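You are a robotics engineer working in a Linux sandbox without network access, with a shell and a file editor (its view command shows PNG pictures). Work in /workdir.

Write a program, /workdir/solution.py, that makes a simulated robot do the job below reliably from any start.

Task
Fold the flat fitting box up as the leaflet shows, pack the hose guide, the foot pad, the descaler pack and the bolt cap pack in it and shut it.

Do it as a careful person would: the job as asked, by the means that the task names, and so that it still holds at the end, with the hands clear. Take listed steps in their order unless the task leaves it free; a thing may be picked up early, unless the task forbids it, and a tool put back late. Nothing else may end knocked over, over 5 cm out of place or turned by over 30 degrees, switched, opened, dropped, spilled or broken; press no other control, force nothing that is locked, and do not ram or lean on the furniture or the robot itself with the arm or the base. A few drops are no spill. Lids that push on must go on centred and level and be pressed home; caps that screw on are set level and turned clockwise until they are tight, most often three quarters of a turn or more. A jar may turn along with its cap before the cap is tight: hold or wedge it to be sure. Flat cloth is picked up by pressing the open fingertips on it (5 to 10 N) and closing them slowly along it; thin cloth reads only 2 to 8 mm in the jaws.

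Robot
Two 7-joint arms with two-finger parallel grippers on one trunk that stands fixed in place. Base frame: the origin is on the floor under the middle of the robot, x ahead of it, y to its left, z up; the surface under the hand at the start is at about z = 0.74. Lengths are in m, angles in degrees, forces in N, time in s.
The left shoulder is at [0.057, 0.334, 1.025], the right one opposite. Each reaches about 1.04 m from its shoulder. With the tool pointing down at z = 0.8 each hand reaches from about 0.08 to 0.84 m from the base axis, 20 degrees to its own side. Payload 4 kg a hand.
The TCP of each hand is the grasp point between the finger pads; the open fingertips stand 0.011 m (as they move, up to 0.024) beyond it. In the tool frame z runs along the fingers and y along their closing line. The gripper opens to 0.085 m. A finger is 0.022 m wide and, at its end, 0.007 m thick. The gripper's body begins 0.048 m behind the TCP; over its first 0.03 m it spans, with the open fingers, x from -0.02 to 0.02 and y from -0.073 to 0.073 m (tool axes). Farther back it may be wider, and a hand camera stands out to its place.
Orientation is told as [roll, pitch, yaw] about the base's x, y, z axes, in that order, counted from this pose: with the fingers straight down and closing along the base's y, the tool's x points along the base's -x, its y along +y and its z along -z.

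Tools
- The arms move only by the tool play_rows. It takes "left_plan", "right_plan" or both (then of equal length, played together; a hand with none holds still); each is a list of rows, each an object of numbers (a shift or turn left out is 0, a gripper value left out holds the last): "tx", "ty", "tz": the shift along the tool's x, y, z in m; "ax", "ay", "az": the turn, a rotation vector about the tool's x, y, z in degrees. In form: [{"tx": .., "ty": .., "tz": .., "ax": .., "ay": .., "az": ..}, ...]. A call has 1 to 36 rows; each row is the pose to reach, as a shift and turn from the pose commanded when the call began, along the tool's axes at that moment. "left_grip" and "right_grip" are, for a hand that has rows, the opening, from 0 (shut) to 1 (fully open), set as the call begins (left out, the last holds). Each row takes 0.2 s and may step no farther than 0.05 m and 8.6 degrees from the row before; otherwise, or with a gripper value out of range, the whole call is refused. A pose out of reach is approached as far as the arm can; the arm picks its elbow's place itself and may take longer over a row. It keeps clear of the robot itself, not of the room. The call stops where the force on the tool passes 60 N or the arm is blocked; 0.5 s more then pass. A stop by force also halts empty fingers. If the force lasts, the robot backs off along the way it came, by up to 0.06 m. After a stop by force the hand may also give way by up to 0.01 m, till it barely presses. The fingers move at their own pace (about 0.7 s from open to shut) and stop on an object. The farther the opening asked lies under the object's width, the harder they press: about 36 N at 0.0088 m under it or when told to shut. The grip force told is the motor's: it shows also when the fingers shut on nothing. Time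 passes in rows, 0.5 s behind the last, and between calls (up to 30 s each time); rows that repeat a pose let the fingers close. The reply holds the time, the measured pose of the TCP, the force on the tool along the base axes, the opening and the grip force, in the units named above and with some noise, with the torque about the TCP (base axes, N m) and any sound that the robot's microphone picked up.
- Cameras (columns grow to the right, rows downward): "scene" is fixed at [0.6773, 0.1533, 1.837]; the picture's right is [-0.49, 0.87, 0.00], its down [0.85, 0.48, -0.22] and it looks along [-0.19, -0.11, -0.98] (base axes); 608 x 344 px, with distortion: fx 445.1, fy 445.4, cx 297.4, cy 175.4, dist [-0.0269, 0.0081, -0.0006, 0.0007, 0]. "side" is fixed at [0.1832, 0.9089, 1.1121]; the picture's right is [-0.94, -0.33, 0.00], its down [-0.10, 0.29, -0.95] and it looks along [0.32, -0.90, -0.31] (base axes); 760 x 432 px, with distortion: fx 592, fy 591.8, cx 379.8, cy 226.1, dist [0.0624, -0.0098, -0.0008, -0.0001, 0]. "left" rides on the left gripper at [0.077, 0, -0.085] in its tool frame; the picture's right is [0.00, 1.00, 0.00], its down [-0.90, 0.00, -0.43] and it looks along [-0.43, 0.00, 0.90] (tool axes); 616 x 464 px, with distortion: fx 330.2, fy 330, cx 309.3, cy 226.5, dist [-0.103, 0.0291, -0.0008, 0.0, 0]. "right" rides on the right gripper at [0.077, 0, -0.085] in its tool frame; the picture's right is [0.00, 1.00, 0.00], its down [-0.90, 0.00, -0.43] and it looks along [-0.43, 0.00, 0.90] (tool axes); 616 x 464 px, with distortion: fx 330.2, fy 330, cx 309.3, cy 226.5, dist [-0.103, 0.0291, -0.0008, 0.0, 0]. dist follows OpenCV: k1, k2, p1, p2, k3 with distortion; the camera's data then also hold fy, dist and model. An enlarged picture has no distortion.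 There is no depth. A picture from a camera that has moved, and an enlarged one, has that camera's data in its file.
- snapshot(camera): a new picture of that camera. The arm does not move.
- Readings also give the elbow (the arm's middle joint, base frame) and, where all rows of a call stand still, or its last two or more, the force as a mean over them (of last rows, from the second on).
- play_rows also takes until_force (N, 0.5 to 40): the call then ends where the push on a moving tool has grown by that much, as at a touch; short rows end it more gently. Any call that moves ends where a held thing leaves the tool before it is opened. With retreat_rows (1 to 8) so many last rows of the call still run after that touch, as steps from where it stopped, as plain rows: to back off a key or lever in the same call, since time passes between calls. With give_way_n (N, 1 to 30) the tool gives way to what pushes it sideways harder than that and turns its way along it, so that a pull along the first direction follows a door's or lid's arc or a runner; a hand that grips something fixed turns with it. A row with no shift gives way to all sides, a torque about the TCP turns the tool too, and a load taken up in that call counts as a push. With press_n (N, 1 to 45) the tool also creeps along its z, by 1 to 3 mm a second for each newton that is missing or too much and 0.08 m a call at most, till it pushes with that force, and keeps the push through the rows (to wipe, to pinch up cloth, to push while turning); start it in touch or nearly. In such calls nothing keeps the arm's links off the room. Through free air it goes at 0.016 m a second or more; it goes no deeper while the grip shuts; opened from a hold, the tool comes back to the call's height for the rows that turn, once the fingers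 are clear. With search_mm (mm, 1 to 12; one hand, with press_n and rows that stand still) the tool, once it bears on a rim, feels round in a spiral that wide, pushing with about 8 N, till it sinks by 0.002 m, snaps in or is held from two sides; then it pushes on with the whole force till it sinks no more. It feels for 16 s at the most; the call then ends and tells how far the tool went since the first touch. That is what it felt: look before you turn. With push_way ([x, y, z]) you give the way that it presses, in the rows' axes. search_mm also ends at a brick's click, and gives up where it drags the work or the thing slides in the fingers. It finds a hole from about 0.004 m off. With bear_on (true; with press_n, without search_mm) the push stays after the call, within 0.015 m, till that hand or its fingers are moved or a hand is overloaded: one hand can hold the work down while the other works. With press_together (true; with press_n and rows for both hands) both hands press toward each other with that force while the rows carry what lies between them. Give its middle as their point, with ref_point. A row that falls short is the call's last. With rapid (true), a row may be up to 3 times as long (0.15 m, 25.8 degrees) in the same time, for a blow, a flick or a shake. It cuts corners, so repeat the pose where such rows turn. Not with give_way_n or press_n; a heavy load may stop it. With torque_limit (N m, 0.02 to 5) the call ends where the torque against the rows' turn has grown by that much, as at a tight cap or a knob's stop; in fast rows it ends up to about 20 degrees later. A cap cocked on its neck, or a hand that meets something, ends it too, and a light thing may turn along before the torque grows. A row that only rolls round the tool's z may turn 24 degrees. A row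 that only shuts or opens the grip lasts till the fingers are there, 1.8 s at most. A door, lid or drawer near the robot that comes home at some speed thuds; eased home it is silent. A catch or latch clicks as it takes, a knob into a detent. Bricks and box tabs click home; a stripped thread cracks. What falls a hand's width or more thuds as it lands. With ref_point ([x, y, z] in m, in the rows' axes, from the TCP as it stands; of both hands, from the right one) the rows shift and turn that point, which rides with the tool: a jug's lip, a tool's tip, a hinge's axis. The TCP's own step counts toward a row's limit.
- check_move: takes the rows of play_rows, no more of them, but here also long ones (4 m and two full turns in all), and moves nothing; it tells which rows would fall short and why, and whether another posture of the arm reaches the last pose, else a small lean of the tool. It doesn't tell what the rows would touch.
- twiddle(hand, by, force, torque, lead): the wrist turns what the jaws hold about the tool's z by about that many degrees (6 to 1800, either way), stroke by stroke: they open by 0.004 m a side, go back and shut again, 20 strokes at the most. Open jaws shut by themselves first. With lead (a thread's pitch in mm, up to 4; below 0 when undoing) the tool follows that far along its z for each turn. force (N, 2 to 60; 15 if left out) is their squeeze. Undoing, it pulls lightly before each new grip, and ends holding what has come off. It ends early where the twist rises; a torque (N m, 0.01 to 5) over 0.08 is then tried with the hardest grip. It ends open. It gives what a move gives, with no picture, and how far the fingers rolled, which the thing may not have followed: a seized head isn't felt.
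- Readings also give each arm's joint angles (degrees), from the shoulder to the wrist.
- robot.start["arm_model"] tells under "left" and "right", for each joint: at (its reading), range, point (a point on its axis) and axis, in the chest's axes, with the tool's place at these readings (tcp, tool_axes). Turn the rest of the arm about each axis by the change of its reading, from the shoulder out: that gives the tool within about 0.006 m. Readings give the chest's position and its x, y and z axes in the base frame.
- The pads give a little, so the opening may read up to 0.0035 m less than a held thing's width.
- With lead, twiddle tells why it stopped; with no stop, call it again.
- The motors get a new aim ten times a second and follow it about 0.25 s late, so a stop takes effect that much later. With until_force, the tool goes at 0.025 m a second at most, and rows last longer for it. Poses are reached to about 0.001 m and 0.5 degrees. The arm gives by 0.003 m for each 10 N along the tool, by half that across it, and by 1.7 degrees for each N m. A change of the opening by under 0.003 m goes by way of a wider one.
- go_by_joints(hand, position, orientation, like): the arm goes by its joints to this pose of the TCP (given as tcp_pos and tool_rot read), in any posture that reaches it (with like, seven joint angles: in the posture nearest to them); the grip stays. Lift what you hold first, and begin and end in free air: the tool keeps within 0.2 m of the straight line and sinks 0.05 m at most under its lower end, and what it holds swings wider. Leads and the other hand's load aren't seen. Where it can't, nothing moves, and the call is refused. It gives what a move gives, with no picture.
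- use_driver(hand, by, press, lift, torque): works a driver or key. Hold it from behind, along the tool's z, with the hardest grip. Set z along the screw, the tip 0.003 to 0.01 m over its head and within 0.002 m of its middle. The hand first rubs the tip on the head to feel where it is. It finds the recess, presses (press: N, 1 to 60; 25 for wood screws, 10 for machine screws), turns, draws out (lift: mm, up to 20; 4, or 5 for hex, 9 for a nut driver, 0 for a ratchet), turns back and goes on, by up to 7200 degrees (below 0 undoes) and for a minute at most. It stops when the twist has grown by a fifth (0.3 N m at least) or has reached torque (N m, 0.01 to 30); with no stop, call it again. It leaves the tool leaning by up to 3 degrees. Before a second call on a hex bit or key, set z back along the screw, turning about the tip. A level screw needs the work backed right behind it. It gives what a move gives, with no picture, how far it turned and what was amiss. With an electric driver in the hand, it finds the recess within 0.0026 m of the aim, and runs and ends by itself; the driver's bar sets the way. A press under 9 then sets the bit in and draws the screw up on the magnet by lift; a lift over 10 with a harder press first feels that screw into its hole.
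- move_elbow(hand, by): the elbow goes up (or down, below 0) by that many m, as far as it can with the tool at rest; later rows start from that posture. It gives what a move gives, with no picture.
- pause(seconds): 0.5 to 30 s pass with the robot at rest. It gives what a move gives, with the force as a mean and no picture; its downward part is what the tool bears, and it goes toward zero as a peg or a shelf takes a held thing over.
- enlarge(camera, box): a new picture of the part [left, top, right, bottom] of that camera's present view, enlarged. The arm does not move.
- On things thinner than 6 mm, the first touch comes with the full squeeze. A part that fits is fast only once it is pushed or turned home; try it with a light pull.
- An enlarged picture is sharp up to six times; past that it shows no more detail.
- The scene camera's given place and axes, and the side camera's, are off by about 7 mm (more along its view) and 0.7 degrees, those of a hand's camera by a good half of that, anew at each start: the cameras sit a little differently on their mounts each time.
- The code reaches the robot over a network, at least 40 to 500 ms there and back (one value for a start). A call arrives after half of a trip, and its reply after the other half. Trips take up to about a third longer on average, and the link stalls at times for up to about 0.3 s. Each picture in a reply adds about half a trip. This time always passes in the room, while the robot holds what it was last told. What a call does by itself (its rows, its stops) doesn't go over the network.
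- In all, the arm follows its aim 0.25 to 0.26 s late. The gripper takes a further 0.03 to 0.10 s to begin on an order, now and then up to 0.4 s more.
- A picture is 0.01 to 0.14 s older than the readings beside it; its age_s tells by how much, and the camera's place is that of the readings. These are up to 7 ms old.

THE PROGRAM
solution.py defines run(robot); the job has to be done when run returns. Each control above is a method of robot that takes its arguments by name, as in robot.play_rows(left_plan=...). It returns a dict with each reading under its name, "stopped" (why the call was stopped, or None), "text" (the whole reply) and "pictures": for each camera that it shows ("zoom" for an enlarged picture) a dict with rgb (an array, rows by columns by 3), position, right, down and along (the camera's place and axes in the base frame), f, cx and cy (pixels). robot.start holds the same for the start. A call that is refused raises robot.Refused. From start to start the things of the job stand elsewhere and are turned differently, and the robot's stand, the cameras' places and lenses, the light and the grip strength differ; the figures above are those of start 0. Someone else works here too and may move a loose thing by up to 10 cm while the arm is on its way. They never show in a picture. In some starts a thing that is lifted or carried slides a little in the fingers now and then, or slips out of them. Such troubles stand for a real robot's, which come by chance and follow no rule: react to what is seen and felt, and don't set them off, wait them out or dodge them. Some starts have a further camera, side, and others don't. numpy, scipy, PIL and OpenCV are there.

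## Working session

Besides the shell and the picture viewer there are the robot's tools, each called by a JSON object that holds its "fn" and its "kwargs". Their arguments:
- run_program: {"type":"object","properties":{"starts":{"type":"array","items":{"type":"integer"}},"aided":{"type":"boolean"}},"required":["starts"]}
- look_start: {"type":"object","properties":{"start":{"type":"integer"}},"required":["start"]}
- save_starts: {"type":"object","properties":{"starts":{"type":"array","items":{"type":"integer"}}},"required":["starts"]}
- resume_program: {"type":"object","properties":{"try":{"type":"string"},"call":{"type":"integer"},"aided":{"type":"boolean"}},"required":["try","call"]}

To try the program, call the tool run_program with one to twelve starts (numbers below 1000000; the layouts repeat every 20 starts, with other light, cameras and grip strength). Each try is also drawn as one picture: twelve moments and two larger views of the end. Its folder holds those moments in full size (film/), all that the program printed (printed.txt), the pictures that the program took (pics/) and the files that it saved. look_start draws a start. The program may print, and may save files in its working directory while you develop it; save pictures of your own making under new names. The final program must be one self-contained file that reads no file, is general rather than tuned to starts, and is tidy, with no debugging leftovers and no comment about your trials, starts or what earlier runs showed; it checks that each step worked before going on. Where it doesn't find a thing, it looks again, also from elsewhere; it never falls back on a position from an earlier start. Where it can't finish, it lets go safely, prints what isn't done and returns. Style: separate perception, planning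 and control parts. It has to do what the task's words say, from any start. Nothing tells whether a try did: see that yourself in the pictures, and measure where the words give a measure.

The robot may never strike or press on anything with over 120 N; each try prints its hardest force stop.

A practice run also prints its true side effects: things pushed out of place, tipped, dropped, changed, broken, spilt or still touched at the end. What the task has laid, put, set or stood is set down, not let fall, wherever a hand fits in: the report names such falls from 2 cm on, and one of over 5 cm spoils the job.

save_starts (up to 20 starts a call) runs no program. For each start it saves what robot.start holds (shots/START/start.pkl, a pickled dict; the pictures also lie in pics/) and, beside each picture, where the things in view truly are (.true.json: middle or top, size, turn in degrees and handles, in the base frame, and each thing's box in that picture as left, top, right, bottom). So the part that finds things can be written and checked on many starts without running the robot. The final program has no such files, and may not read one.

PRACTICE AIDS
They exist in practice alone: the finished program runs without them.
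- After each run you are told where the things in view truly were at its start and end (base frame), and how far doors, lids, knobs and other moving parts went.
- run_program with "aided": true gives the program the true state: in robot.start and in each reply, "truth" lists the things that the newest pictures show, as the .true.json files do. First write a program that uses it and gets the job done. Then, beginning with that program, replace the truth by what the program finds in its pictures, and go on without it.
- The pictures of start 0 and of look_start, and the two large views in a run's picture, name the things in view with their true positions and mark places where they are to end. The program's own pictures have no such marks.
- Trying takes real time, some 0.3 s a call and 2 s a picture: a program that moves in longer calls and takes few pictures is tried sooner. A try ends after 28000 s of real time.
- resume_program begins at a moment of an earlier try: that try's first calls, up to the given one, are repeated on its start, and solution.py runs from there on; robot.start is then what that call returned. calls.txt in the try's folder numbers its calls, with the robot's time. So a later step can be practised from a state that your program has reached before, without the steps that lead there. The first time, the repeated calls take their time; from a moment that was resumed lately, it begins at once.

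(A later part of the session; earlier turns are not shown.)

```bash
cd /workdir; cat src/a_geometry.py src/b_things.py src/d_planning.py
```

```text
"""Folds the flat fitting box, packs four parts into it and shuts it.

Lengths are in mm, angles in degrees, forces in N. The box frame has its origin under the
middle of the box's floor; u points away from the robot, v toward the front wall, z up.

Parts of this file: geometry, the things of the job, perception, planning, control, the job.
"""
import re
from collections import namedtuple
from functools import partial

import cv2
import numpy as np
from scipy.spatial.transform import Rotation

# ======================================================================== geometry

LEFT, RIGHT = 'left', 'right'
HANDS = (LEFT, RIGHT)
X, Y, Z = np.eye(3)
TOOL_DOWN = np.diag([-1.0, 1.0, -1.0])
OPEN = 85.0
WRIST_TO_TCP = 310.0


class Trouble(Exception):
    """A step did not have the effect that it should have."""


def vec(*values):
    return np.array(values, float)


def sin(angle):
    return np.sin(np.radians(angle))


def cos(angle):
    return np.cos(np.radians(angle))


def bearing(y, x):
    return np.degrees(np.arctan2(y, x))


def length(vector, **options):
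    return np.linalg.norm(vector, **options)


def wrapped(angle, lowest=-180.0, period=360.0):
    return (angle - lowest) % period + lowest


def turn(rotation_vector):
    return cv2.Rodrigues(np.radians(np.asarray(rotation_vector, float)))[0]


def frame(rotation, origin):
    matrix = np.eye(4)
    matrix[:3, :3], matrix[:3, 3] = rotation, origin
    return matrix


def turn_about(point, rotation_vector):
    rotation = turn(rotation_vector)
    return frame(rotation, point - rotation @ point)


def carry(matrix, points):
    return np.asarray(points, float) @ matrix[:3, :3].T + matrix[:3, 3]


def gap(a, b):
    """Distance and angle between two frames."""
    cosine = (np.trace(a[:3, :3].T @ b[:3, :3]) - 1) / 2
    return length(a[:3, 3] - b[:3, 3]), np.degrees(np.arccos(np.clip(cosine, -1, 1)))


def rim_of(outline, spacing):
    """Points spread along a flat outline, and the outward direction at each."""
    corners = np.c_[outline, np.zeros(len(outline))]
    sides = np.roll(corners, -1, axis=0) - corners
    sense = np.sign(np.cross(corners, sides)[:, 2].sum())
    ends = np.cumsum(length(sides, axis=1))
    ways = np.arange(spacing / 2, ends[-1], spacing)
    on = np.searchsorted(ends, ways)
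    along = sides[on] / length(sides[on], axis=1, keepdims=True)
    return corners[on] + sides[on] - along * (ends[on] - ways)[:, None], sense * np.cross(along, Z)


def tip(opening=0.0, side=0):
    """The end of a pad's face (side 1 or -1), or the middle between both, in the tool frame."""
    return vec(0, side * opening / 2, np.sqrt(57.5 ** 2 - (opening / 2 - 5.7) ** 2) - 33.7)


def tip_ball(opening, side):
    """The middle of the 7 mm thick end of one finger, in the tool frame."""
    return tip(opening, side) + vec(0, side * 3.5, -3.5)


class Aim:
    """A pose of the tool: where one of its points is, its yaw, and which way its top leans."""

    def __init__(self, place, yaw, lean=(0, 0), point=None):
        self.place, self.yaw, self.lean = np.array(place, float), float(yaw), vec(*lean[:2], 0)
        self.point = tip() if point is None else np.array(point, float)
        self.axes = turn(vec(-self.lean[1], self.lean[0], 0)) @ turn(Z * self.yaw) @ TOOL_DOWN
        self.frame = frame(self.axes, self.place - self.axes @ self.point)

    @staticmethod
    def of(tool, near_yaw, point):
        up = -tool[:3, 2]
        aside = length(up[:2])
        lean = vec(up[0], up[1], 0) / max(aside, 1e-9) * bearing(aside, up[2])
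        level = turn(np.cross(Z, lean)).T @ tool[:3, :3] @ TOOL_DOWN
        yaw = wrapped(bearing(level[1, 0], level[0, 0]), near_yaw - 180)
        return Aim(carry(tool, point), yaw, lean, point)

    def plus(self, shift):
        return Aim(self.place + shift, self.yaw, self.lean, self.point)

    def toward(self, other, share):
        place = carry(self.frame, other.point)
        return Aim(place + (other.place - place) * share, self.yaw + (other.yaw - self.yaw) * share,
                   self.lean + (other.lean - self.lean) * share, other.point)


# ======================================================================== the things of the job

CARD = 3.0
FAR, NEAR = 1, -1
END = {FAR: 'far', NEAR: 'near'}

Panel = namedtuple('Panel', 'parent hinge out reach outline')


def _panels():
    """The blank's panels as they lie flat, each after the panel that it hangs on."""
    def mirrored(half):
        return half + [(-u, v) for u, v in reversed(half)]

    def panel(parent, hinge, out, reach, outline):
        return Panel(parent, vec(*hinge, CARD / 2), out, reach, np.array(outline, float))

    panels = {
        'floor': panel(None, (0, 0), Y, 0, mirrored([(89, -81.5), (89, 81.5)])),
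        'front': panel('floor', (0, 81.5), Y, 53, mirrored([(90, 81.5), (90, 134.5)])),
        'ridge': panel('front', (0, 134.5), Y, 6.9, mirrored([(88, 134.5), (88, 141.4)])),
        'inner': panel('ridge', (0, 141.4), Y, 50.1, mirrored(
            [(86, 141.4), (83, 191.5), (65, 191.5), (65, 194.5), (31, 194.5), (31, 191.5)])),
        'back': panel('floor', (0, -81.5), -Y, 53.1, mirrored([(89, -81.5), (89, -134.6)])),
        'lid': panel('back', (0, -134.6), -Y, 153, mirrored([(85, -134.6), (85, -287.6)])),
        'flap': panel('lid', (0, -287.6), -Y, 45.4, mirrored([(80, -287.6), (68, -333)])),
    }
    side = [(89, -79), (142, -79), (142, 79), (89, 79)]
    ear = [(91.5, 78), (140, 78), (140, 118), (130, 138), (91.5, 138)]
    wing = [(84.5, -142), (93.5, -143.6), (101.5, -149.6), (111.5, -159.6), (120.5, -174.6),
            (129.5, -191), (129.5, -264), (84.5, -281)]
    for su, end in END.items():
        panels[f'{end} side'] = panel('floor', (su * 89, 0), su * X, 53, [(su * u, v) for u, v in side])
        panels[f'{end} wing'] = panel('lid', (su * 84.5, 0), su * X, 45, [(su * u, v) for u, v in wing])
        for sv, which in ((1, 'front'), (-1, 'back')):
            panels[f'{end} {which} ear'] = panel(f'{end} side', (0, sv * 78), sv * Y, 60,
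                                                 [(su * u, sv * v) for u, v in ear])
    return panels


PANELS = _panels()


class Box:
    """Where the box stands and how far each of its panels is folded."""

    def __init__(self, centre, yaw, folds=None):
        self.centre, self.yaw = np.array(centre, float), float(yaw)
        self.folds = dict(folds or dict.fromkeys(PANELS, 0.0))
        self.axes = turn(Z * self.yaw)

    def world(self, points):
        return self.centre + np.asarray(points, float) @ self.axes.T

    def local(self, points):
        return (points - self.centre) @ self.axes

    def aim(self, place, yaw, lean=(0, 0), point=None):
        return Aim(self.world(place), self.yaw + yaw, self.axes @ vec(*lean[:2], 0), point)

    def folded(self, folds):
        return Box(self.centre, self.yaw, {**self.folds, **folds})

    def frames(self):
        """For each panel, the frame that takes it from the flat blank to its place in the room."""
        frames = {None: frame(self.axes, self.centre)}
        for name, panel in PANELS.items():
            axis = vec(panel.out[1], -panel.out[0], 0)
            frames[name] = frames[panel.parent] @ turn_about(panel.hinge, axis * self.folds[name])
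        return np.array([frames[name] for name in PANELS])

    def rim(self, spacing=15):
        """Points of the room along the edges of all panels."""
        return np.vstack([carry(panel_frame, rim_of(panel.outline, spacing)[0] + Z * CARD / 2)
                          for panel_frame, panel in zip(self.frames(), PANELS.values())])

    def surrounds(self, points):
        return np.all(np.abs(self.local(points)[..., :2]) < (89, 81), axis=-1)


PART_HEIGHT = 17.0

# A part is gripped at `grip`, across its `width`, along the direction `across` of its own frame.
# It looks the same when turned by `period`.
Part = namedtuple('Part', 'colour outline period grip across width slot')
Spot = namedtuple('Spot', 'centre yaw')


def _arc(radius, first, last, count, centre_y=0.0):
    return [(radius * cos(a), centre_y + radius * sin(a)) for a in np.linspace(first, last, count)]


def _oblong(long, wide):
    return np.array([(long, -wide), (long, wide), (-long, wide), (-long, -wide)]) / 2


def _horseshoe():
    foot = [(-31, -20.5), (-32.6, -20.5), (-32.6, -25.5), (-19.2, -25.5), (-19.2, -20.5), (-20.6, -20.5)]
    return np.array(_arc(31, 0, 180, 10, -5.5) + foot + _arc(20.6, 180, 0, 10, -5.5)
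                    + [(-x, y) for x, y in reversed(foot)])


PARTS = {
    'hose guide': Part('grey', _horseshoe(), 360, vec(0, -5.5, 0), 0, 62, (27, 30)),
    'foot pad': Part('black', np.array(_arc(23.5, 0, 345, 24)), 1, vec(0, 0, 0), None, 47, (32, -34)),
    'descaler pack': Part('green', _oblong(66, 42), 180, vec(0, 0, 0), 90, 42, (-37, -32)),
    'bolt cap pack': Part('blue', _oblong(52, 38), 180, vec(0, 0, 0), 90, 38, (-39, 34)),
}


def placed(part, spot):
    """Points along the top edge of a part that lies at a spot."""
    return spot.centre + rim_of(part.outline, 4)[0] @ turn(Z * spot.yaw).T + Z * PART_HEIGHT


# ======================================================================== planning

OWN_SIDE = {LEFT: 1, RIGHT: -1}
ARM_REACH = 712.0       # from the shoulder to the wrist, with some reserve
TRAVEL = 125.0          # a height of the fingertips that clears all panels but the raised lid


class Reach:
    """Chooses among plans by what the arms can reach."""

    def __init__(self, shoulder):
        self.shoulder = shoulder

    def stretch(self, hand, aims):
        return max(length(carry(aim.frame, -Z * WRIST_TO_TCP) - self.shoulder[hand]) for aim in aims)

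    def choose(self, hand, options, aims_of):
        """The first option whose aims are all within reach, or else the one that comes nearest."""
        return min(options, key=lambda option: max(ARM_REACH, self.stretch(hand, aims_of(option))))


def upright(angle):
    """The direction in the v-z plane at an angle from v."""
    return vec(0, cos(angle), sin(angle))


def touching(box, place, normal, yaw, lean):
    """The shut fingers' end laid against a surface."""
    aim = box.aim(place, yaw, lean, tip() - 3 * Z)
    across = np.abs(aim.axes.T @ box.axes @ normal)
    return aim.plus(box.axes @ normal * (3 + 8 * across[0] + 4 * across[1]))


class EdgeFold:
    """Aims for folding a panel that lies flat: an open finger lifts its edge, the shut fingers crease it."""

    def __init__(self, box, name, along, yaw):
        panel = PANELS[name]
        self.box, self.yaw, self.out, self.reach = box, yaw, panel.out, panel.reach
        self.hinge = panel.hinge + along * np.abs(np.cross(panel.out, Z))
        self.outer_finger = np.sign(turn(Z * yaw) @ Y @ panel.out)
        self.crease_point = tip_ball(0, -self.outer_finger)

    def open_at(self, beyond, height, lean=3):
        """The outer finger's pad so far beyond the flat panel's edge."""
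        place = self.hinge + self.out * (self.reach + beyond) + Z * (height - CARD / 2)
        return self.box.aim(place, self.yaw, self.out * lean, tip(OPEN, self.outer_finger))

    def making_room(self):
        """Nudges off a part that lies so close to the edge that the finger doesn't get down."""
        return [self.open_at(0, 8), self.open_at(16, 8), self.open_at(8, 4)]

    def lifting(self, start, top=62):
        """The arc of the caught edge, from the aim that presses on it."""
        return [start.plus(self.box.axes @ (Z * self.reach * sin(a)
                                            - self.out * (self.reach * (1 - cos(a)) + 1.5 * np.radians(a))))
                for a in np.linspace(0, top, 6)[1:]]

    def letting_go(self):
        return [self.open_at(-10, self.reach, 5), self.open_at(6, self.reach - 5, 5),
                self.open_at(8, self.reach + 25, 5)]

    def shut_at(self, angle, leans, lap=9):
        """The shut fingers behind the panel at this angle, leaning outward and sideways."""
        outward, sideways = leans
        if self.out[0] == FAR:      # the leaflet stands close behind the far edges
            outward = np.clip(0.75 * (angle - 27), -4, outward)
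        along = self.out * cos(angle) + Z * sin(angle)
        behind = self.out * sin(angle) - Z * cos(angle)
        if angle + outward < 90:
            place = (along * self.reach + behind * CARD / 2 + (self.out * cos(outward) - Z * sin(outward)) * 4
                     - (self.out * sin(outward) + Z * cos(outward)) * lap)
        else:
            place = along * (self.reach - lap) + behind * 5.5
        corner = 9 * sin(length(sideways)) * max(0, -cos(angle))
        return self.box.aim(self.hinge + place + Z * corner, self.yaw, self.out * outward + sideways,
                            self.crease_point)

    def hooking(self, angle, leans):
        """From above, down beside the sprung edge, then behind it."""
        first = self.shut_at(angle, leans)
        beside = first.plus(self.box.axes @ self.out * 9)
        return [beside.plus(Z * 55), beside, first]

    def angle_at(self, place, leans):
        """The angle of the panel if the crease point is at this place of the room."""
        offset = self.box.local(place) - self.hinge
        out, up = offset @ self.out, offset[2] - 9 * sin(length(leans[1]))
        return bearing(up, out) + np.degrees(np.arcsin(5.5 / np.hypot(out, up)))


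def ear_sweep(box, su, sv, side_angle, yaw, lean):
    """A function that gives the shut fingers' aim behind an ear at any angle of it."""
    def behind(angle, rise=0):
        height = 10 + 10 * max(0, sin(angle))
        hinge = vec(su * (89 + height / np.tan(np.radians(side_angle))), sv * 78, height + rise)
        along = Y * sv * cos(angle) - X * su * sin(angle)
        normal = X * su * cos(angle) + Y * sv * sin(angle)
        axes = turn(Z * yaw)
        half = 11 * abs(normal @ axes[:, 0]) + 6 * abs(normal @ axes[:, 1]) + 1.5
        return box.aim(hinge + along * 43 + normal * half, yaw, Y * sv * lean + X * su * 3 * cos(angle))
    return behind


class FrontRoll:
    """The left hand's aims for raising the front wall and rolling its inner wall over the ears."""
    YAW, OPENING, AT_U = 180, 36, 52

    def __init__(self, box):
        self.box = box
        self.front, self.bend = box.folds['front'], box.folds['ridge'] + box.folds['inner']

    def _ridge(self, front, kink=12):
        return vec(self.AT_U, 81.5, CARD / 2) + 53 * upright(front) + 6.9 * upright(front + kink)

    def _under_inner(self, front, more, lap):
        inner = EdgeFold(self.box, 'inner', self.AT_U, self.YAW)
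        inner.hinge, inner.reach = self._ridge(front, np.clip(more / 2, 0, 12)), 53.1
        return inner.shut_at(front + self.bend + more, (25, 0 * X), lap)

    def _under_front(self, front):
        return EdgeFold(self.box, 'front', self.AT_U, self.YAW).shut_at(front, (25, 0 * X), min(12, front / 2))

    def raising(self):
        """The shut fingers go under the sprung inner wall and take the front wall up by it.

        Where the inner wall is creased too far for that, they go under the front wall itself.
        """
        if self.bend > 55:
            way = [self._under_front(front) for front in np.linspace(max(10, self.front - 9), 90, 8)]
        else:
            stages = ((2, 2, 18), (5, 10, 22), (9, 20, 26), (16, 27, 30), (30, 27, 32), (45, 26, 34), (60, 26, 35))
            way = [self._under_inner(self.front, -7, 16)]
            way += [self._under_inner(min(75, self.front + up), more, lap) for up, more, lap in stages]
            way += [self._under_inner(front, 26, 35) for front in (76, 92)]
        beside = way[0].plus(self.box.axes @ Y * 14)
        return [beside.plus(self.box.axes @ vec(0, 20, 55)), beside] + way

    def rolling(self):
        """The inner finger bends the inner wall over; the outer one then stands the front wall up under it."""
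        def on_inner(front, slope):
            return self.box.aim(self._ridge(front) + 32 * upright(slope) + 5.5 * upright(slope - 90), self.YAW, Y * 40,
                                tip_ball(self.OPENING, 1))

        def behind_front(front, height, lean):
            place = vec(self.AT_U, 81.5, CARD / 2) + height * upright(front) + 5 * upright(front - 90)
            return self.box.aim(place, self.YAW, Y * lean, tip_ball(self.OPENING, -1))

        rest = self.front + self.bend
        slopes = np.linspace(rest - 20, max(150, rest + 5), 7)
        fronts = self.front + np.clip((slopes - rest) / 2, 0, 22)
        way = [on_inner(front, slope) for front, slope in zip(fronts, slopes)]
        way += [behind_front(front, 44, 40) for front in np.linspace(fronts[-1], 89, 3)]
        way += [behind_front(89, height, lean) for height, lean in ((40, 28), (38, 14), (37, 0))]
        return [way[0].plus(self.box.axes @ vec(0, 10, 50))] + way

    def pinching(self):
        """Pairs of an aim and a grip that close the fingers round the folded wall."""
        return [(self.box.aim((self.AT_U, v, z), self.YAW, point=tip(max(9, grip))), grip)
                for v, z, grip in ((70, 28, 30), (73, 22, 22), (77, 21, 12), (78, 24, 0))]


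def on_lid(box, u, slope, past, bend, yaw, lean, kink=6, clear=0):
    """The shut fingers on the outside of the lid, which points at `slope` from v.

    They lie `past` its front corner on the flap, which is bent by `bend`, or before it if below 0.
    """
    back = min(90, 180 - slope - kink)
    corner = vec(u, -81.5, 1.5) + 53.1 * upright(180 - back) + 153 * upright(slope)
    normal = upright(slope + 90 - np.clip(past / 8 + 0.5, 0, 1) * bend)
    place = corner + past * upright(slope - bend * (past > 0)) + normal * (CARD / 2 + clear)
    return touching(box, place, normal, yaw, lean)


class LidRaising:
    """The right hand's aims for taking the lid up by its flap. The lid is kept taut, so that the back wall rises."""
    OPENING = 26

    def __init__(self, box, u):
        self.box, self.u = box, u
        self.back, self.lid, self.flap = (box.folds[name] for name in ('back', 'lid', 'flap'))

    def _on_flap(self, back, lid, flap, pull=0.0):
        corner = vec(self.u, -81.5, CARD / 2) + 53.1 * upright(180 - back) + (153 + pull) * upright(180 - back - lid)
        slope = 180 - back - lid - flap
        return self.box.aim(corner + 19 * upright(slope), -180, Y * (90 - slope), tip(CARD))

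    def reaching(self):
        grip = self._on_flap(self.back, self.lid, self.flap)
        return [grip.plus(-grip.axes[:, 2] * distance) for distance in (90, 45, 0)]

    def lifting(self):
        return [self._on_flap(back, 0, self.flap - back / 8, 1.0) for back in np.linspace(self.back + self.lid, 76, 9)[1:]]

    def lowering(self):
        return [self._on_flap(back, 4, self.flap + 3) for back in (65, 55, 45, 35, 28)]


class LidClosing:
    """The right hand's aims for bringing the lid over and tucking its flap in."""
    AT_U = -35

    def __init__(self, box, flap):
        self.box, self.flap = box, flap

    def _path(self, stages):
        return [on_lid(self.box, self.AT_U, slope, past, self.flap + 1 if bend is None else bend, yaw,
                       Y * lean_v - X * lean_u) for slope, past, bend, yaw, lean_v, lean_u in stages]

    def behind(self, slope):
        start = self._path([(min(165, slope + 20), -15, None, -35, -50, 5)])[0]
        return [start.plus(self.box.axes @ vec(0, -60, 130)), start.plus(self.box.axes @ vec(0, -45, 35)), start]

    def standing_up(self):
        """Up to the vertical, then low on the lid to set the back wall against the ears."""
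        return self._path([(145, -18, None, -35, -50, 5), (130, -18, None, -30, -48, 5), (115, -18, None, -20, -45, 5),
                           (100, -18, None, -10, -40, 5), (92, -60, None, 0, -40, 8), (85, -100, None, 0, -38, 10),
                           (75, -98, None, 0, -32, 12)])

    def coming_over(self):
        return self._path([(62, -88, None, 0, -22, 18), (54, -60, None, 0, -12, 22), (47, -35, None, 0, -5, 25),
                           (42, -8, None, 0, 0, 30)])

    def tucking(self, lean_v):
        bend = self.flap
        return self._path([(42, 5, bend + 1, 0, min(0, lean_v), 30), (42, 15, bend + 3, 0, min(0, lean_v), 30),
                           (42, 28, bend + 5, 0, min(0, lean_v), 30), (39, 28, max(78, bend + 10), 0, lean_v - 4, 32)]
                          + [(slope, 28, bend, 0, lean_v, 35)
                             for slope, bend in ((33, 92), (27, 104), (21, 110), (17, 110), (13.5, 106))])

    def on_top(self, height):
        return self.box.aim((self.AT_U, 45, height), 0, -X * 35)


GRIP_HEIGHT = 4.5       # of the fingertips over a part's underside
CARRY_LOW, CARRY_HIGH = 42.0, 80.0

Grasp = namedtuple('Grasp', 'aim opening room')


def room_for_hand(aim, opening, obstacles):
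    """How far the hand stays from some points as it comes straight down to an aim."""
    x, y, z = carry(np.linalg.inv(aim.frame), obstacles).T
    blocks = [(0, -11, 11, opening / 2 + 7), (38, -18, 18, opening / 2 + 22), (55, -20, 20, opening / 4 + 52),
              (80, -38, 38, 73), (80, 0, 100, 24), (125, -48, 100, 48)]
    return min(np.max([low - x, x - high, np.abs(y) - half], axis=0)[aim.point[2] - z >= height].min(initial=99)
               for height, low, high, half in blocks)


def grasp_for(name, hand, spot, box, obstacles):
    """The grip on a part where it lies: as wide open and with as little turn of the wrist as there is room for."""
    part = PARTS[name]
    place = spot.centre + turn(Z * spot.yaw) @ part.grip + Z * GRIP_HEIGHT
    easiest = box.yaw + OWN_SIDE[hand] * 100
    if part.across is None:
        yaws = box.yaw + np.arange(-180, 181, 15)
    else:
        yaws = spot.yaw + part.across - 90 + 180 * np.arange(-3, 3)
    yaws = sorted((yaw for yaw in yaws if abs(yaw - easiest) <= 115), key=lambda yaw: abs(yaw - easiest))
    aims = [Aim(place, yaw, point=tip(part.width)) for yaw in yaws]
    grasps = [Grasp(aim, opening, room_for_hand(aim, opening, obstacles))
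              for opening in (min(OPEN, part.width + 24), part.width + 14, part.width + 8) for aim in aims]
    return max(grasps, key=lambda grasp: min(grasp.room, 4))


def setting_down(name, hand, spot, grip, box):
    """The aim that stands a part, gripped with the aim `grip`, in its place in the box."""
    part = PARTS[name]
    yaw = box.yaw + 90 * OWN_SIDE[hand]
    off_centre = turn(Z * (spot.yaw + yaw - grip.yaw)) @ part.grip
    return Aim(box.world((*part.slot, CARD + GRIP_HEIGHT)) + off_centre, yaw, point=grip.point)


def way_to_box(hand, start, goal, box):
    """From over a part's place to over its place in the box: low, and on the near side of the raised lid."""
    def at(u, v, height, yaw):
        return box.aim((u, v, height), yaw, point=goal.point)

    (u, v, _), (goal_u, goal_v, _) = box.local(start.place), box.local(goal.place)
    if box.surrounds(start.place):
        return [at(goal_u, goal_v, CARRY_LOW, goal.yaw - box.yaw)]
    if hand == LEFT and v > 135:
        way = [at(goal_u, 150, CARRY_LOW, 90), at(goal_u, 135, CARRY_HIGH, 90)]
    elif hand == LEFT or v > -90:
        way = [at(u, v, CARRY_HIGH, start.yaw - box.yaw)]
    else:
        way = [at(-148, -90, CARRY_LOW, -15), at(-148, -40, CARRY_HIGH, -15)]
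        if u > -100 or v < -330:
            way = [at(u, min(v, -385), CARRY_LOW, start.yaw - box.yaw), at(-120, -385, CARRY_LOW, -20),
                   at(-148, -330, CARRY_LOW, -15)] + way
    return way + [at(goal_u, goal_v, CARRY_HIGH, goal.yaw - box.yaw)]


def way_over(start, goal, box):
    """From one aim to another, over the raised lid if it stands between them or near."""
    rim = box.local(box.rim())
    tall = rim[rim[:, 2] > 80]
    ends = box.local(np.array([start.place, goal.place]))
    if not len(tall) or ends[:, 1].min() > tall[:, 1].max() + 110 or ends[:, 1].max() < tall[:, 1].min() - 110:
        return [goal]
    return [aim.plus(Z * max(0, tall[:, 2].max() + 30 - end[2])) for aim, end in zip((start, goal), ends)] + [goal]
```

```bash
cd /workdir; cat src/c_perception.py; cat src/z_dev.py; cat lg3.sh sm.sh
```

```text
# ======================================================================== perception

SCENE = 'scene'
TYPICAL_TINT = 0.37     # log of red over blue on the card; the board is bluer by TINT_SPAN
TINT_SPAN = 0.5


def limbs_of(tool, opening, elbow, shoulder):
    """Balls, as rows of a middle and a radius, that cover one arm."""
    end, half = tip(opening)[2], opening / 2
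    hand = [(0, 0, -65, 38), (0, 0, -105, 45), (0, 0, -140, 48), (77, 0, -85, 34), (55, 0, -165, 52)]
    for side in (1, -1):
        hand += [(0, side * y, z, radius) for y, z, radius in (
            (half + 4, end - 7, 15), (half + 5, end - 22, 16), (half + 7, end - 37, 18), (half + 18, end - 52, 22),
            (half / 2 + 38, -48, 25), (48, -72, 26))]
    hand = np.array(hand, float)
    joints = [carry(tool, -Z * 170), carry(tool, -Z * WRIST_TO_TCP), elbow, shoulder]
    arm = np.vstack([np.linspace(a, b, 11) for a, b in zip(joints, joints[1:])])
    return np.vstack([np.c_[carry(tool, hand[:, :3]), hand[:, 3]], np.c_[arm, np.full(len(arm), 60.0)]])


class Camera:
    """What has been learnt about a camera: the error of its mount (a shift and a turn), and its colour cast."""

    def __init__(self, shift_doubt, turn_doubt):
        self.doubt = np.r_[shift_doubt * vec(1, 1, 1.8), turn_doubt * vec(1, 1, 1)]
        self.error, self.tint = np.zeros(6), TYPICAL_TINT


class View:
    """A picture without distortion, with the limbs that may hide things in it."""

    def __init__(self, camera, picture, place, limbs):
        self.camera, self.limbs = camera, limbs
        self.given = frame(np.c_[picture['right'], picture['down'], picture['along']], place)
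        self.focus, self.middle = vec(picture['f'], picture.get('fy', picture['f'])), vec(picture['cx'], picture['cy'])
        lens = np.vstack([np.c_[np.diag(self.focus), self.middle], Z])
        rgb = cv2.undistort(picture['rgb'], lens, np.array(picture.get('dist', np.zeros(5)), float))
        self.logs = np.log(cv2.GaussianBlur(rgb.astype(np.float32), (0, 0), 0.7) + 6)

    @property
    def pose(self):
        return self.given @ frame(turn(self.camera.error[3:]), self.camera.error[:3])

    def pixels(self, points):
        local = carry(np.linalg.inv(self.pose), points)
        return local[..., :2] / np.maximum(local[..., 2:], 1e-3) * self.focus + self.middle

    def read(self, points):
        """The logs of red, green and blue at a table of points; not a number outside the picture."""
        pixels = np.clip(self.pixels(points), -9, 9999).astype(np.float32)
        return cv2.remap(self.logs, pixels, None, cv2.INTER_LINEAR, borderValue=(np.nan,) * 3)

    def cardness(self, logs):
        """From 0 for the board's colour to 1 for the card's."""
        return np.clip(1 + (logs[..., 0] - logs[..., 2] - self.camera.tint) / TINT_SPAN, 0, 1)

    def clear(self, points):
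        """Which of these points no arm hides."""
        eye = self.pose[:3, 3]
        balls = self.limbs[length(self.limbs[:, :3] - eye, axis=1) > self.limbs[:, 3] + 3]
        distance = length(points - eye, axis=1, keepdims=True)
        along = (points - eye) / distance @ (balls[:, :3] - eye).T
        miss = np.sum((balls[:, :3] - eye) ** 2, axis=1) - along ** 2
        return ~np.any((miss < balls[:, 3] ** 2) & (along > 0) & (along < distance + balls[:, 3]), axis=1)


# ------------------------------------------------------------------------ the box

Edges = namedtuple('Edges', 'index place along out free')


class BoxModel:
    """The edges of all panels, and which of them bound the box as a camera sees it."""
    CORNER = vec(-150, -340)

    def __init__(self):
        rims = [rim_of(panel.outline, 7) for panel in PANELS.values()]
        point, out = (np.vstack(column) for column in zip(*rims))
        self.panel = np.tile(np.concatenate([np.full(len(rim[0]), k) for k, rim in enumerate(rims)]), 2)
        self.point, self.out = np.vstack([point, point + Z * CARD]), np.vstack([out, out])
        self.face = np.repeat([-Z, Z], len(point), axis=0)
        self.masks = np.zeros((len(PANELS), 540, 300), np.uint8)
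        for mask, panel in zip(self.masks, PANELS.values()):
            cv2.fillPoly(mask, [np.round(panel.outline - self.CORNER).astype(np.int32)], 1)

    def places(self, frames, index):
        frames = frames[self.panel[index]]
        return np.einsum('nij,nj->ni', frames[:, :3, :3], self.point[index]) + frames[:, :3, 3]

    def first_hit(self, frames, eye, points):
        """For the rays through some points: the panel met first, or -1, and how far behind the point."""
        rays = points - eye
        first, share = np.full(len(points), -1), np.full(len(points), np.inf)
        for k, (panel_frame, mask) in enumerate(zip(frames, self.masks)):
            origin, ways = (eye - panel_frame[:3, 3]) @ panel_frame[:3, :3], rays @ panel_frame[:3, :3]
            for face in (0, CARD):
                at = (face - origin[2]) / np.where(np.abs(ways[:, 2]) < 1e-6, 1e-6, ways[:, 2])
                cell = np.clip(origin[:2] + at[:, None] * ways[:, :2] - self.CORNER + 0.5, 0, (299, 539)).astype(int)
                nearer = (mask[cell[:, 1], cell[:, 0]] > 0) & (at > 0) & (at < share)
                first[nearer], share[nearer] = k, at[nearer]
        return first, (share - 1) * length(rays, axis=1)

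    def in_sight(self, box, view, points):
        """Which of these points neither the box nor an arm hides."""
        return view.clear(points) & (self.first_hit(box.frames(), view.pose[:3, 3], points)[1] > 0)

    def edges(self, box, view):
        """The contours that show in a view; `free` ones have the board behind them, the others card."""
        frames, eye = box.frames(), view.pose[:3, 3]
        place = self.places(frames, slice(None))
        out, face = (np.einsum('nij,nj->ni', frames[self.panel, :3, :3], way) for way in (self.out, self.face))
        index = np.flatnonzero((np.sum(out * (eye - place), axis=1) * np.sum(face * (eye - place), axis=1) < 0)
                               & np.isfinite(view.read(place[None])[0, :, 0]))
        place, out, face = place[index], out[index], face[index]
        along = np.cross(face, out)
        across = np.cross(along, place - eye)
        across *= np.sign(np.sum(across * (out + face), axis=1, keepdims=True)) / length(across, axis=1, keepdims=True)
        behind, depth = self.first_hit(frames, eye, np.vstack([place + 1.5 * across, place + 5 * across]))
        (behind, farther), depth = behind.reshape(2, -1), depth[:len(index)]
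        free = (behind < 0) & (farther < 0)
        on_card = (behind >= 0) & (farther >= 0) & (depth > 7)
        keep = (free | on_card) & view.clear(place) & view.clear(place + 4 * across)
        return Edges(index[keep], place[keep], along[keep], across[keep], free[keep])


def edge_search(view, edges, reach):
    """How far outside each expected edge the picture shows one, and how clearly."""
    if not len(edges.index):
        return np.zeros(0), np.zeros(0)
    offsets = np.arange(-reach, reach + 0.01, 0.5)
    half = np.maximum(1.0, 1.4 * length(edges.place - view.pose[:3, 3], axis=1) / view.focus[0])[:, None]
    inner, outer = (view.read(edges.place[:, None] + (offsets + side * half)[..., None] * edges.out[:, None])
                    for side in (-1, 1))
    card_in, card_out = view.cardness(inner), view.cardness(outer)
    shade = np.tanh(np.abs(inner - outer)[..., 1] / 0.4) * np.minimum(card_in, card_out)
    clarity = np.nan_to_num(np.where(edges.free[:, None], np.tanh(1.5 * (card_in - card_out)), shade))
    best = np.argmax(clarity * (1 - 0.3 * (offsets / reach) ** 2), axis=1)
    return offsets[best], clarity[np.arange(len(best)), best]


class BoxFinder:
    """Fits the box's place and folds to the edges in some views."""
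    FAINT = 0.35

    def __init__(self):
        self.model = BoxModel()

    def evidence(self, box, views):
        """Positive where the pictures show the edges that this box would have, negative where they don't."""
        total = 0.0
        for view in views:
            edges = self.model.edges(box, view)
            clarity = edge_search(view, edges, 2.0)[1]
            total += np.sum(np.where(edges.free, clarity - self.FAINT, 0.5 * (clarity - self.FAINT)))
        return total

    def agreement(self, box, views):
        """The share of the box's outline against the board that the pictures bear out."""
        found = []
        for view in views:
            edges = self.model.edges(box, view)
            found += list(edge_search(view, edges, 2.5)[1][edges.free] > self.FAINT)
        return np.sum(found) / max(len(found), 40)

    def search_place(self, box, views, reach, spacing, turns):
        """The best of a grid of places round the given one, by the colours on both sides of the outline."""
        steps = np.arange(-reach, reach + 1, spacing)
        shifts = np.array([(x, y, 0) for x in steps for y in steps], float)
        scores = np.zeros((len(turns), len(shifts)))
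        for view in views:
            edges = self.model.edges(box, view)
            place, out = edges.place[edges.free][::2], edges.out[edges.free][::2]
            for score, angle in zip(scores, turns if len(place) else ()):
                spin = turn_about(box.centre, Z * angle)
                inner, outer = (view.cardness(view.read(carry(spin, place + side * spacing * out) + shifts[:, None]))
                                for side in (-0.8, 0.8))
                score += np.nansum(inner - outer, axis=1)
        angle, shift = np.unravel_index(np.argmax(scores), scores.shape)
        return Box(box.centre + shifts[shift], box.yaw + turns[angle], box.folds)

    def search_fold(self, box, views, name, level=None):
        """The best angle for one panel, with a slight liking for the one expected. The panel `level` keeps its slope."""
        def with_angle(angle):
            return box.folded({name: angle, **({level: box.folds[level] + box.folds[name] - angle} if level else {})})

        def score(angle):
            return self.evidence(with_angle(angle), views) - np.log1p(((angle - box.folds[name]) / 8) ** 2)

        step = {'back': 1.0, 'lid': 1.25, 'front': 2.0}.get(name, 3.5)
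        return with_angle(max(np.arange(-70 if 'ear' in name else 0, 118, step), key=score))

    def follow(self, box, views, loose):
        """The box near where it is expected, with its loose panels searched for in turn."""
        box = self.refine(box, views, reaches=(8, 4))
        for name in loose:
            box = self.search_fold(box, views, name)
        if 'front' in loose and 'inner' in loose:
            box = self.search_fold(self.search_fold(box, views, 'front', level='inner'), views, 'inner')
        return self.refine(box, views, loose, reaches=(6, 3, 2))

    def refine(self, box, views, loose=(), cameras=(), height_doubt=0.01, reaches=(8, 5, 3, 2)):
        """Least squares on the edges found. With cameras, also fits the errors of their mounts.

        Panels that aren't loose may give a little in the fit, but keep their angles.
        """
        names = list(PANELS)[1:]
        expected = np.r_[box.centre, box.yaw, [box.folds[name] for name in names], np.zeros(6 * len(cameras))]
        doubt = np.concatenate([(15, 15, height_doubt, 4), [10 if name in loose else 1.5 for name in names],
                                *(camera.doubt for camera in cameras)])
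        state = np.r_[expected[:4 + len(names)], np.ravel([camera.error for camera in cameras])]

        def adopt(values):
            for camera, error in zip(cameras, values[4 + len(names):].reshape(-1, 6)):
                camera.error = error
            return Box(values[:3], values[3], {**box.folds, **dict(zip(names, values[4:]))})

        for reach in reaches:
            sightings = [self._sightings(adopt(state), view, reach) for view in views]
            trust = np.concatenate([sighting[2] for sighting in sightings])

            def misses(values):
                frames = adopt(values).frames()
                return np.concatenate([np.sum(carry(np.linalg.inv(view.pose), self.model.places(frames, index))
                                              * normal, axis=1) for view, (index, normal, _) in zip(views, sightings)])

            miss = misses(state)
            slope = np.array([misses(state + 0.01 * unit) - miss for unit in np.eye(len(state))]).T / 0.01
            change = np.zeros(len(state))
            for scale in reach * vec(1, 0.6, 0.4, 0.4):
                weight = trust / (1 + ((miss + slope @ change) / scale) ** 2) ** 2
                change = np.linalg.solve(slope.T * weight @ slope + np.diag(doubt ** -2),
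                                         (expected - state) / doubt ** 2 - slope.T @ (weight * miss))
            state = state + change
        fitted = adopt(state)
        return Box(fitted.centre, fitted.yaw, {**box.folds, **{name: fitted.folds[name] for name in loose}})

    def _sightings(self, box, view, reach):
        """The edges found, each with the plane through it and the camera, and its weight."""
        edges = self.model.edges(box, view)
        offset, clarity = edge_search(view, edges, reach)
        pose = view.pose
        rays = edges.place + offset[:, None] * edges.out - pose[:3, 3]
        normal = np.cross(edges.along, rays) @ pose[:3, :3]
        blur = 1.5 + 1.5 * length(rays, axis=1) / view.focus[0]
        trust = (clarity > self.FAINT) * clarity * np.where(edges.free, 1, 0.25) / blur ** 2
        return edges.index, normal / length(normal, axis=1, keepdims=True), trust


# ------------------------------------------------------------------------ the parts

def colour_likeness(logs, cardness, cell):
    """For each colour of a part: how much each place of a picture has it, from -1 to 1."""
    red, green, blue = np.moveaxis(logs, -1, 0)
    light = logs.max(axis=-1)
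    light_around = cv2.medianBlur((40 * light).astype(np.uint8), 2 * int(45 / cell) + 1) / 40
    greenness = np.clip((green - np.maximum(red, blue) - 0.1) / 0.25, 0, 1)
    blueness = np.clip((blue - red - 0.4) / 0.4, 0, 1)
    darkness = np.clip((light_around - light - 0.3) / 0.35, 0, 1)
    glare = np.clip((green - np.log(190)) / 0.15, 0, 1)
    return {'green': np.maximum(2 * greenness - 1, glare - 1), 'blue': np.maximum(2 * blueness - 1, glare - 1),
            'black': 2 * darkness - 1,
            'grey': -np.maximum.reduce([greenness, blueness, darkness / 4, glare, 2 * cardness - 1])}


class TopView:
    """What some views show of a level plane: the directions of its edges, and its colours."""

    def __init__(self, views, middle, reach, cell, box, model):
        self.cell, self.radius, self.box = cell, int(36 / cell) + 6, box
        xs, ys = (np.arange(-half, half + 0.1, cell) for half in np.broadcast_to(reach, 2))
        self.points = middle + np.stack([*np.meshgrid(xs, ys), np.zeros((len(ys), len(xs)))], axis=-1)
        self.edges = np.zeros(self.points.shape)
        self.colours = {part.colour: np.zeros(self.points.shape[:2]) for part in PARTS.values()}
        for view in views:
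            logs, sparse = view.read(self.points), self.points[::4, ::4]
            clear = model.in_sight(box, view, sparse.reshape(-1, 3)).reshape(sparse.shape[:2]).astype(np.uint8)
            shown = np.isfinite(logs[..., 0]) & (cv2.resize(clear, (len(xs), len(ys))) > 0)
            shown = cv2.erode(shown.astype(np.uint8), np.ones((5, 5)))
            if shown.any():
                self._add(view, np.nan_to_num(logs), shown)

    def _add(self, view, logs, shown):
        smooth = cv2.GaussianBlur(logs, (0, 0), 0.8)
        dx, dy = (cv2.Sobel(smooth, -1, *order, scale=1 / 8) for order in ((1, 0), (0, 1)))
        edge = np.stack([np.mean(dx * dx - dy * dy, axis=-1), np.mean(2 * dx * dy, axis=-1)], axis=-1)
        edge /= np.mean(dx * dx + dy * dy, axis=-1, keepdims=True) + 0.025 ** 2
        self.edges += np.dstack([shown[..., None] * edge, shown])
        for colour, likeness in colour_likeness(logs, view.cardness(logs), self.cell).items():
            self.colours[colour] += shown * likeness

    def find(self, part, yaw_step, least):
        """Where the part's top fits best, or None if it nowhere scores as much as `least`."""
        places = self.points[self.radius:-self.radius, self.radius:-self.radius] - Z * PART_HEIGHT
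        bar = -np.inf
        if part is PARTS['hose guide']:
            # The foot pad's rim passes for the guide's bow. In the box, shadows pass for the pad.
            pad = cv2.dilate(self._scores(PARTS['foot pad'], 0), np.ones((int(40 / self.cell),) * 2))
            bar = np.where(self.box.surrounds(places), bar, pad)
        best = None
        for yaw in np.arange(0, part.period, yaw_step):
            scores = self._scores(part, yaw)
            _, score, _, (column, row) = cv2.minMaxLoc(scores * (scores > bar))
            if score > least:
                least, best = score, Spot(places[row, column], yaw)
        return best

    def _scores(self, part, yaw):
        """Rewards edges along the outline, and the colour within it but not round it. Seeing neither costs."""
        outline = part.outline @ turn(Z * yaw)[:2, :2].T / self.cell + self.radius
        points, out = rim_of(outline, 0.5)
        pattern = np.zeros((2 * self.radius + 1, 2 * self.radius + 1, 4), np.float32)
        angle = 2 * bearing(out[:, 1], out[:, 0])
        columns, rows = np.round(points[:, :2]).astype(int).T
        np.add.at(pattern, (rows, columns), np.c_[cos(angle), sin(angle), -0.3 + 0 * angle, 0 * angle] / len(angle))
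        inside = cv2.fillPoly(np.zeros(pattern.shape[:2], np.uint8), [np.round(outline).astype(np.int32)], 1)
        around = 1 - inside
        pattern[..., 3] = 0.6 * inside / inside.sum() - 0.25 * around / around.sum()
        picture = np.dstack([self.edges, self.colours[part.colour]]).astype(np.float32)
        return cv2.matchTemplate(picture, pattern, cv2.TM_CCORR)


# ------------------------------------------------------------------------ the cameras together

class Eyes:
    """Takes pictures, and finds the box and the parts in them."""
    SURE, LOST = 0.8, 0.5

    def __init__(self, robot, arms):
        self.robot, self.arms, self.finder = robot, arms, BoxFinder()
        self.cameras = {LEFT: Camera(3, 0.4), RIGHT: Camera(3, 0.4), SCENE: Camera(6, 0.7)}
        pictures = robot.start['pictures']
        self.mount = {hand: carry(np.linalg.inv(arms.tool[hand]), 1000 * np.array(pictures[hand]['position']))
                      for hand in HANDS}
        self.first_views = [self._view(name, pictures[name]) for name in (SCENE, *HANDS)]

    def _view(self, name, picture):
        arms = self.arms
        place = 1000 * np.array(picture['position']) if name == SCENE else carry(arms.tool[name], self.mount[name])
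        limbs = [limbs_of(arms.tool[hand], arms.opening[hand], arms.elbow[hand], arms.shoulder[hand]) for hand in HANDS]
        return View(self.cameras[name], picture, place, np.vstack(limbs))

    def snapshots(self, *names):
        return [self._view(name, self.robot.snapshot(camera=name)['pictures'][name]) for name in names]

    def close_up(self, points):
        """The scene camera's view, enlarged round some points."""
        whole = self.first_views[0]
        pixels, size = whole.pixels(points), vec(*whole.logs.shape[1::-1])
        corners = np.r_[np.clip(pixels.min(axis=0) - 15, 0, size - 60), np.clip(pixels.max(axis=0) + 15, 60, size)]
        picture = self.robot.enlarge(camera=SCENE, box=[int(value) for value in corners])['pictures']['zoom']
        return [self._view(SCENE, picture)]

    def views_of(self, box):
        return self.snapshots(*HANDS) + self.close_up(box.rim())

    def find_blank(self, views):
        """The flat blank, anywhere in front of the robot, or None."""
        box = self.finder.search_place(Box((520, 50, 745), 0), views, 280, 14, np.arange(-40, 41, 5))
        box = self.finder.refine(box, views, cameras=self.cameras.values(), height_doubt=10, reaches=(16, 12, 8, 5, 3))
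        return box if self.finder.agreement(box, views) > self.LOST else None

    def calibrate(self, box, views, height_doubt):
        """Fits the cameras' mounts and colour casts on the flat blank, which all views must show in one place."""
        box = self.finder.refine(box, views, cameras=self.cameras.values(), height_doubt=height_doubt,
                                 reaches=(14, 10, 6, 4, 3, 2, 2))
        if min(self.finder.agreement(box, views[k:k + 3]) for k in range(0, len(views), 3)) < self.SURE:
            raise Trouble('the pictures of the blank disagree')
        card = box.world([(u, v, CARD) for u in range(-70, 71, 20) for v in range(-270, 181, 20)])
        for camera in self.cameras.values():
            logs = np.vstack([view.read(card[None])[0][view.clear(card)] for view in views if view.camera is camera])
            if np.isfinite(logs).any():
                camera.tint = np.nanmedian(logs[:, 0] - logs[:, 2])
        return box

    def track(self, box, views, loose):
        """The box as the views show it; where they don't bear it out, it is searched for farther afield."""
        finder = self.finder
        found = finder.follow(box, views, loose)
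        if finder.agreement(found, views) < self.SURE:
            views = views + self.snapshots(SCENE)
            moved = finder.search_place(found, views, 140, 10, np.arange(-40, 41, 5))
            moved = finder.follow(finder.refine(moved, views, reaches=(14, 10)), views, loose)
            found = max(found, moved, key=lambda option: finder.evidence(option, views))
        if finder.agreement(found, views) < self.LOST:
            raise Trouble('the box does not look as it should')
        return found

    def find_parts(self, names, views, box):
        """Roughly where these parts lie anywhere round the box; None for those not seen."""
        top = TopView(views, box.world((20, -60, PART_HEIGHT)), (320, 620), 1.5, box, self.finder.model)
        return {name: top.find(PARTS[name], 8, 0.3) for name in names}

    def find_part(self, name, hand, near, box, reach):
        """Where a part lies, as seen from a hand that hovers near it, or None."""
        near = box.world((*box.local(near)[:2], CARD if box.surrounds(near) else 0))
        views = self.snapshots(hand) + self.close_up(near + reach * np.array([X, Y, -X, -Y]))
        top = TopView(views, near + Z * PART_HEIGHT, reach + 42, 1.0, box, self.finder.model)
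        return top.find(PARTS[name], 4, 0.2)


import pickle, sys, time, os, traceback
np.set_printoptions(suppress=True, linewidth=200)
def log(*a):
    with open('log.txt', 'a') as f: f.write(' '.join(str(x) for x in a) + '\n')
def print(*a): log('PRINT', *a); sys.stdout.write(' '.join(str(x) for x in a) + '\n')
TRUE_NAMES = {'front wall': 'front', 'wall top': 'ridge', 'inner wall': 'inner', 'back wall': 'back', 'lid': 'lid', 'lid flap': 'flap'}
for _a, _b in (('right', 'near'), ('left', 'far')):
    TRUE_NAMES.update({f'{_a} side': f'{_b} side', f'{_a} lid wing': f'{_b} wing', f'{_a} front ear': f'{_b} front ear', f'{_a} back ear': f'{_b} back ear'})
SHORT = lambda n: ''.join(w[0] for w in n.split()) if ' ' in n else n
class Spy:
    def __init__(s, robot): s.r, s.calls, s.truth, s.fresh, s.t, s.nv, s.nl = robot, 0, {}, set(), 0, 0, 0
    def __getattr__(s, k):
        f = getattr(s.r, k)
        if k in ('start', 'Refused'): return f
        def call(**a):
            s.calls += 1
            try: r = f(**a)
            except s.r.Refused as e: log(s.calls, 'REFUSED', k, e); raise
            if 't' in r: s.t = r['t']
            if k not in ('snapshot', 'enlarge'): s.fresh = set()
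            else:
                for t in r.get('truth') or []:
                    n = t['name'].replace('flat fitting box ', ''); o = s.truth.get(n)
                    if o and n in (*PARTS, 'flat fitting box', 'leaflet') and length(np.subtract(o['centre'], t['centre'])) > (.0015 if n == 'leaflet' else .015): log('     MOVED', n, o['centre'], t['centre'], o['yaw'], t['yaw'])
                    s.truth[n] = t; s.fresh.add(n)
            for l in r['text'].split('\n'):
                if 'left_tcp_pos' in r and not re.match(r'(left|right)[_ ]|t:|chest|stops so far|.*changed by as much', l): log('     >>', l[:130])
            return r
        return call
def caller(*skip):
    f = sys._getframe(2)
    while f.f_code.co_name in skip: f = f.f_back
    return f'{f.f_code.co_name}:{f.f_lineno}'
_play0 = Rig._play
def _play(s, rows, grip, way, options):
    out = _play0(s, rows, grip, way, options)
    box = JOB.box or Box((0, 0, 0), 0); o = f"{s.robot.calls} {s.robot.t:.0f}s {caller('move', 'go', 'press', 'travel', 'relax')}"
    for h in rows:
        d, a = gap(rows[h][-1].frame, s.tool[h]); lim = np.abs(s.joints[h]) > (172, 123, 172, 142, 172, 114, 172)
        o += f' | {h[0]} {np.round(box.local(s.where(h)), 1)} F{np.round(s.force[h] @ box.axes, 1)} w{s.opening[h]:.0f}'
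        if length(s.force[h]) < 2.5 and (d > 6 or a > 2.5) and not options: o += f' SHORT {d:.0f} {a:.0f}'
        if lim.any() or s.joints[h][3] < 12: o += f' LIMIT {s.joints[h]}'
    log(re.sub(r'\[ ', '[', re.sub(' +', ' ', o)))
    return out
Rig._play = _play
_view0 = View.__init__
def _view(s, camera, picture, place, limbs):
    _view0(s, camera, picture, place, limbs)
    s.raw = dict({k: v for k, v in picture.items() if k != 'rgb'}, png=cv2.imencode('.png', picture['rgb'])[1])
View.__init__ = _view
def dump(tag, views, **more):
    os.makedirs('looks', exist_ok=True); n = SPY.nl; SPY.nl += 1
    V = [dict(pic=v.raw, place=v.given[:3, 3], limbs=v.limbs, error=v.camera.error, tint=v.camera.tint) for v in views]
    pickle.dump(dict(tag=tag, views=V, truth=dict(SPY.truth), **more), open(f'looks/{n:03d}.pkl', 'wb')); return n
def box_log(tag, eyes, before, box, views, loose):
    n = dump(tag, views, before=(before.centre, before.yaw, before.folds), box=(box.centre, box.yaw, box.folds), loose=list(loose))
    o = f'  LOOK {n} {tag} {np.round(box.centre, 1)} {box.yaw:.1f} ag {eyes.finder.agreement(box, views):.2f} ' + ' '.join(f'{SHORT(k)}={box.folds[k]:.0f}' for k in loose)
    b = SPY.truth.get('flat fitting box')
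    if b:
        o += f" | err {np.round(box.centre - (b['centre'][0] * 1000, b['centre'][1] * 1000, 749), 1)} {wrapped(box.yaw - b['yaw'] + 180):.1f} tilt {b['tilt']} "
        o += ' '.join(f"{SHORT(m)}={SPY.truth[t]['now']:.0f}" for t, m in TRUE_NAMES.items() if t in SPY.fresh and (m in loose or abs(SPY.truth[t]['now'] - box.folds[m]) > 4))
    log(re.sub(r'\[ ', '[', re.sub(r'(?<=\S) +', ' ', o)))
_track0, _cal0, _top0, _find0 = Eyes.track, Eyes.calibrate, TopView.__init__, TopView.find
def _track(s, box, views, loose):
    try: found = _track0(s, box, views, loose)
    except Trouble: box_log('LOST ' + caller('look'), s, box, box, views, loose); raise
    box_log(caller('look'), s, box, found, views, loose); return found
def _cal(s, box, views, height_doubt):
    try: found = _cal0(s, box, views, height_doubt)
    except Trouble: box_log('LOST calibrate', s, box, box, views, ()); raise
    box_log('calibrate', s, box, found, views, ()); return found
def _top(s, views, middle, reach, cell, *more): _top0(s, views, middle, reach, cell, *more); s.args = (views, middle, reach, cell)
def _find(s, part, yaw_step, least):
    spot = _find0(s, part, yaw_step, least); name = [n for n in PARTS if PARTS[n] is part][0]
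    n = dump('part ' + name, s.args[0], args=s.args[1:], box=(JOB.box.centre, JOB.box.yaw, JOB.box.folds), spot=spot and tuple(spot))
    o = f'  PART {n} {name} ' + (f'{np.round(JOB.box.local(spot.centre))} {spot.yaw}' if spot else 'NONE')
    t = SPY.truth.get(name)
    if t: o += f" | true {np.round(JOB.box.local(vec(*t['centre'][:2], t['foot_top_z'][0]) * 1000))} {t['yaw']} tilt {t['tilt']}"
    log(re.sub(r'\[ ', '[', re.sub(r'(?<=\S) +', ' ', o))); return spot
Eyes.track, Eyes.calibrate, TopView.__init__, TopView.find = _track, _cal, _top, _find
class Out(pickle.Pickler):
    def persistent_id(s, o):
        if o is SPY: return 'SPY'
        if isinstance(o, Hold): return [n for n, v in globals().items() if v is o][0]
        if isinstance(o, type) and globals().get(o.__name__) is o: return o.__name__
class In(pickle.Unpickler):
    def persistent_load(s, n): return globals()[n]
RESUME = os.path.exists('/workdir/resume.txt') and open('/workdir/resume.txt').read().split()
def run(robot):
    global JOB, SPY
    SPY = Spy(robot); first = 0; resumed = RESUME and robot.start.get('t', 1) > 0
    if resumed:
        JOB, SPY.calls, SPY.t = In(open(f'/workdir/runs/{RESUME[0]}/state_{RESUME[1]}.pkl', 'rb')).load(); first = int(RESUME[1])
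    else: JOB = Job(SPY)
    if os.path.exists('/workdir/hack.py'): exec(open('/workdir/hack.py').read(), globals())
    for k, step in list(enumerate(JOB.steps()))[first:]:
        if k:
            with open(f'state_{k}.pkl', 'wb') as f: Out(f).dump((JOB, SPY.calls, SPY.t))
        log(f'=== step {k} {step[0]} after call {SPY.calls}')
        try:
            if not JOB.attempt(*step): print('NOT DONE', step[0]); break
        except Exception: log(traceback.format_exc()); raise
        if resumed and len(RESUME) > 2 and k >= int(RESUME[2]): break
    else: print('DONE')
#!/bin/bash
# lg3.sh run from_step to_step [width]
sed -n "/^=== step $2 /,/^=== step $(($3+1)) /p" /workdir/runs/$1/log.txt | cut -c1-${4:-170}
#!/bin/bash
# sm.sh runprefix : troubles and notable lines
for d in /workdir/runs/$1*; do echo "## $(basename $d) $(grep -oE '^[0-9]+ [0-9]+s' $d/log.txt | tail -1)"; grep -E "PRINT|MOVED|LOST|NONE|REFUSED|Error|${2:-xxxx}" $d/log.txt | cut -c1-200; done
```

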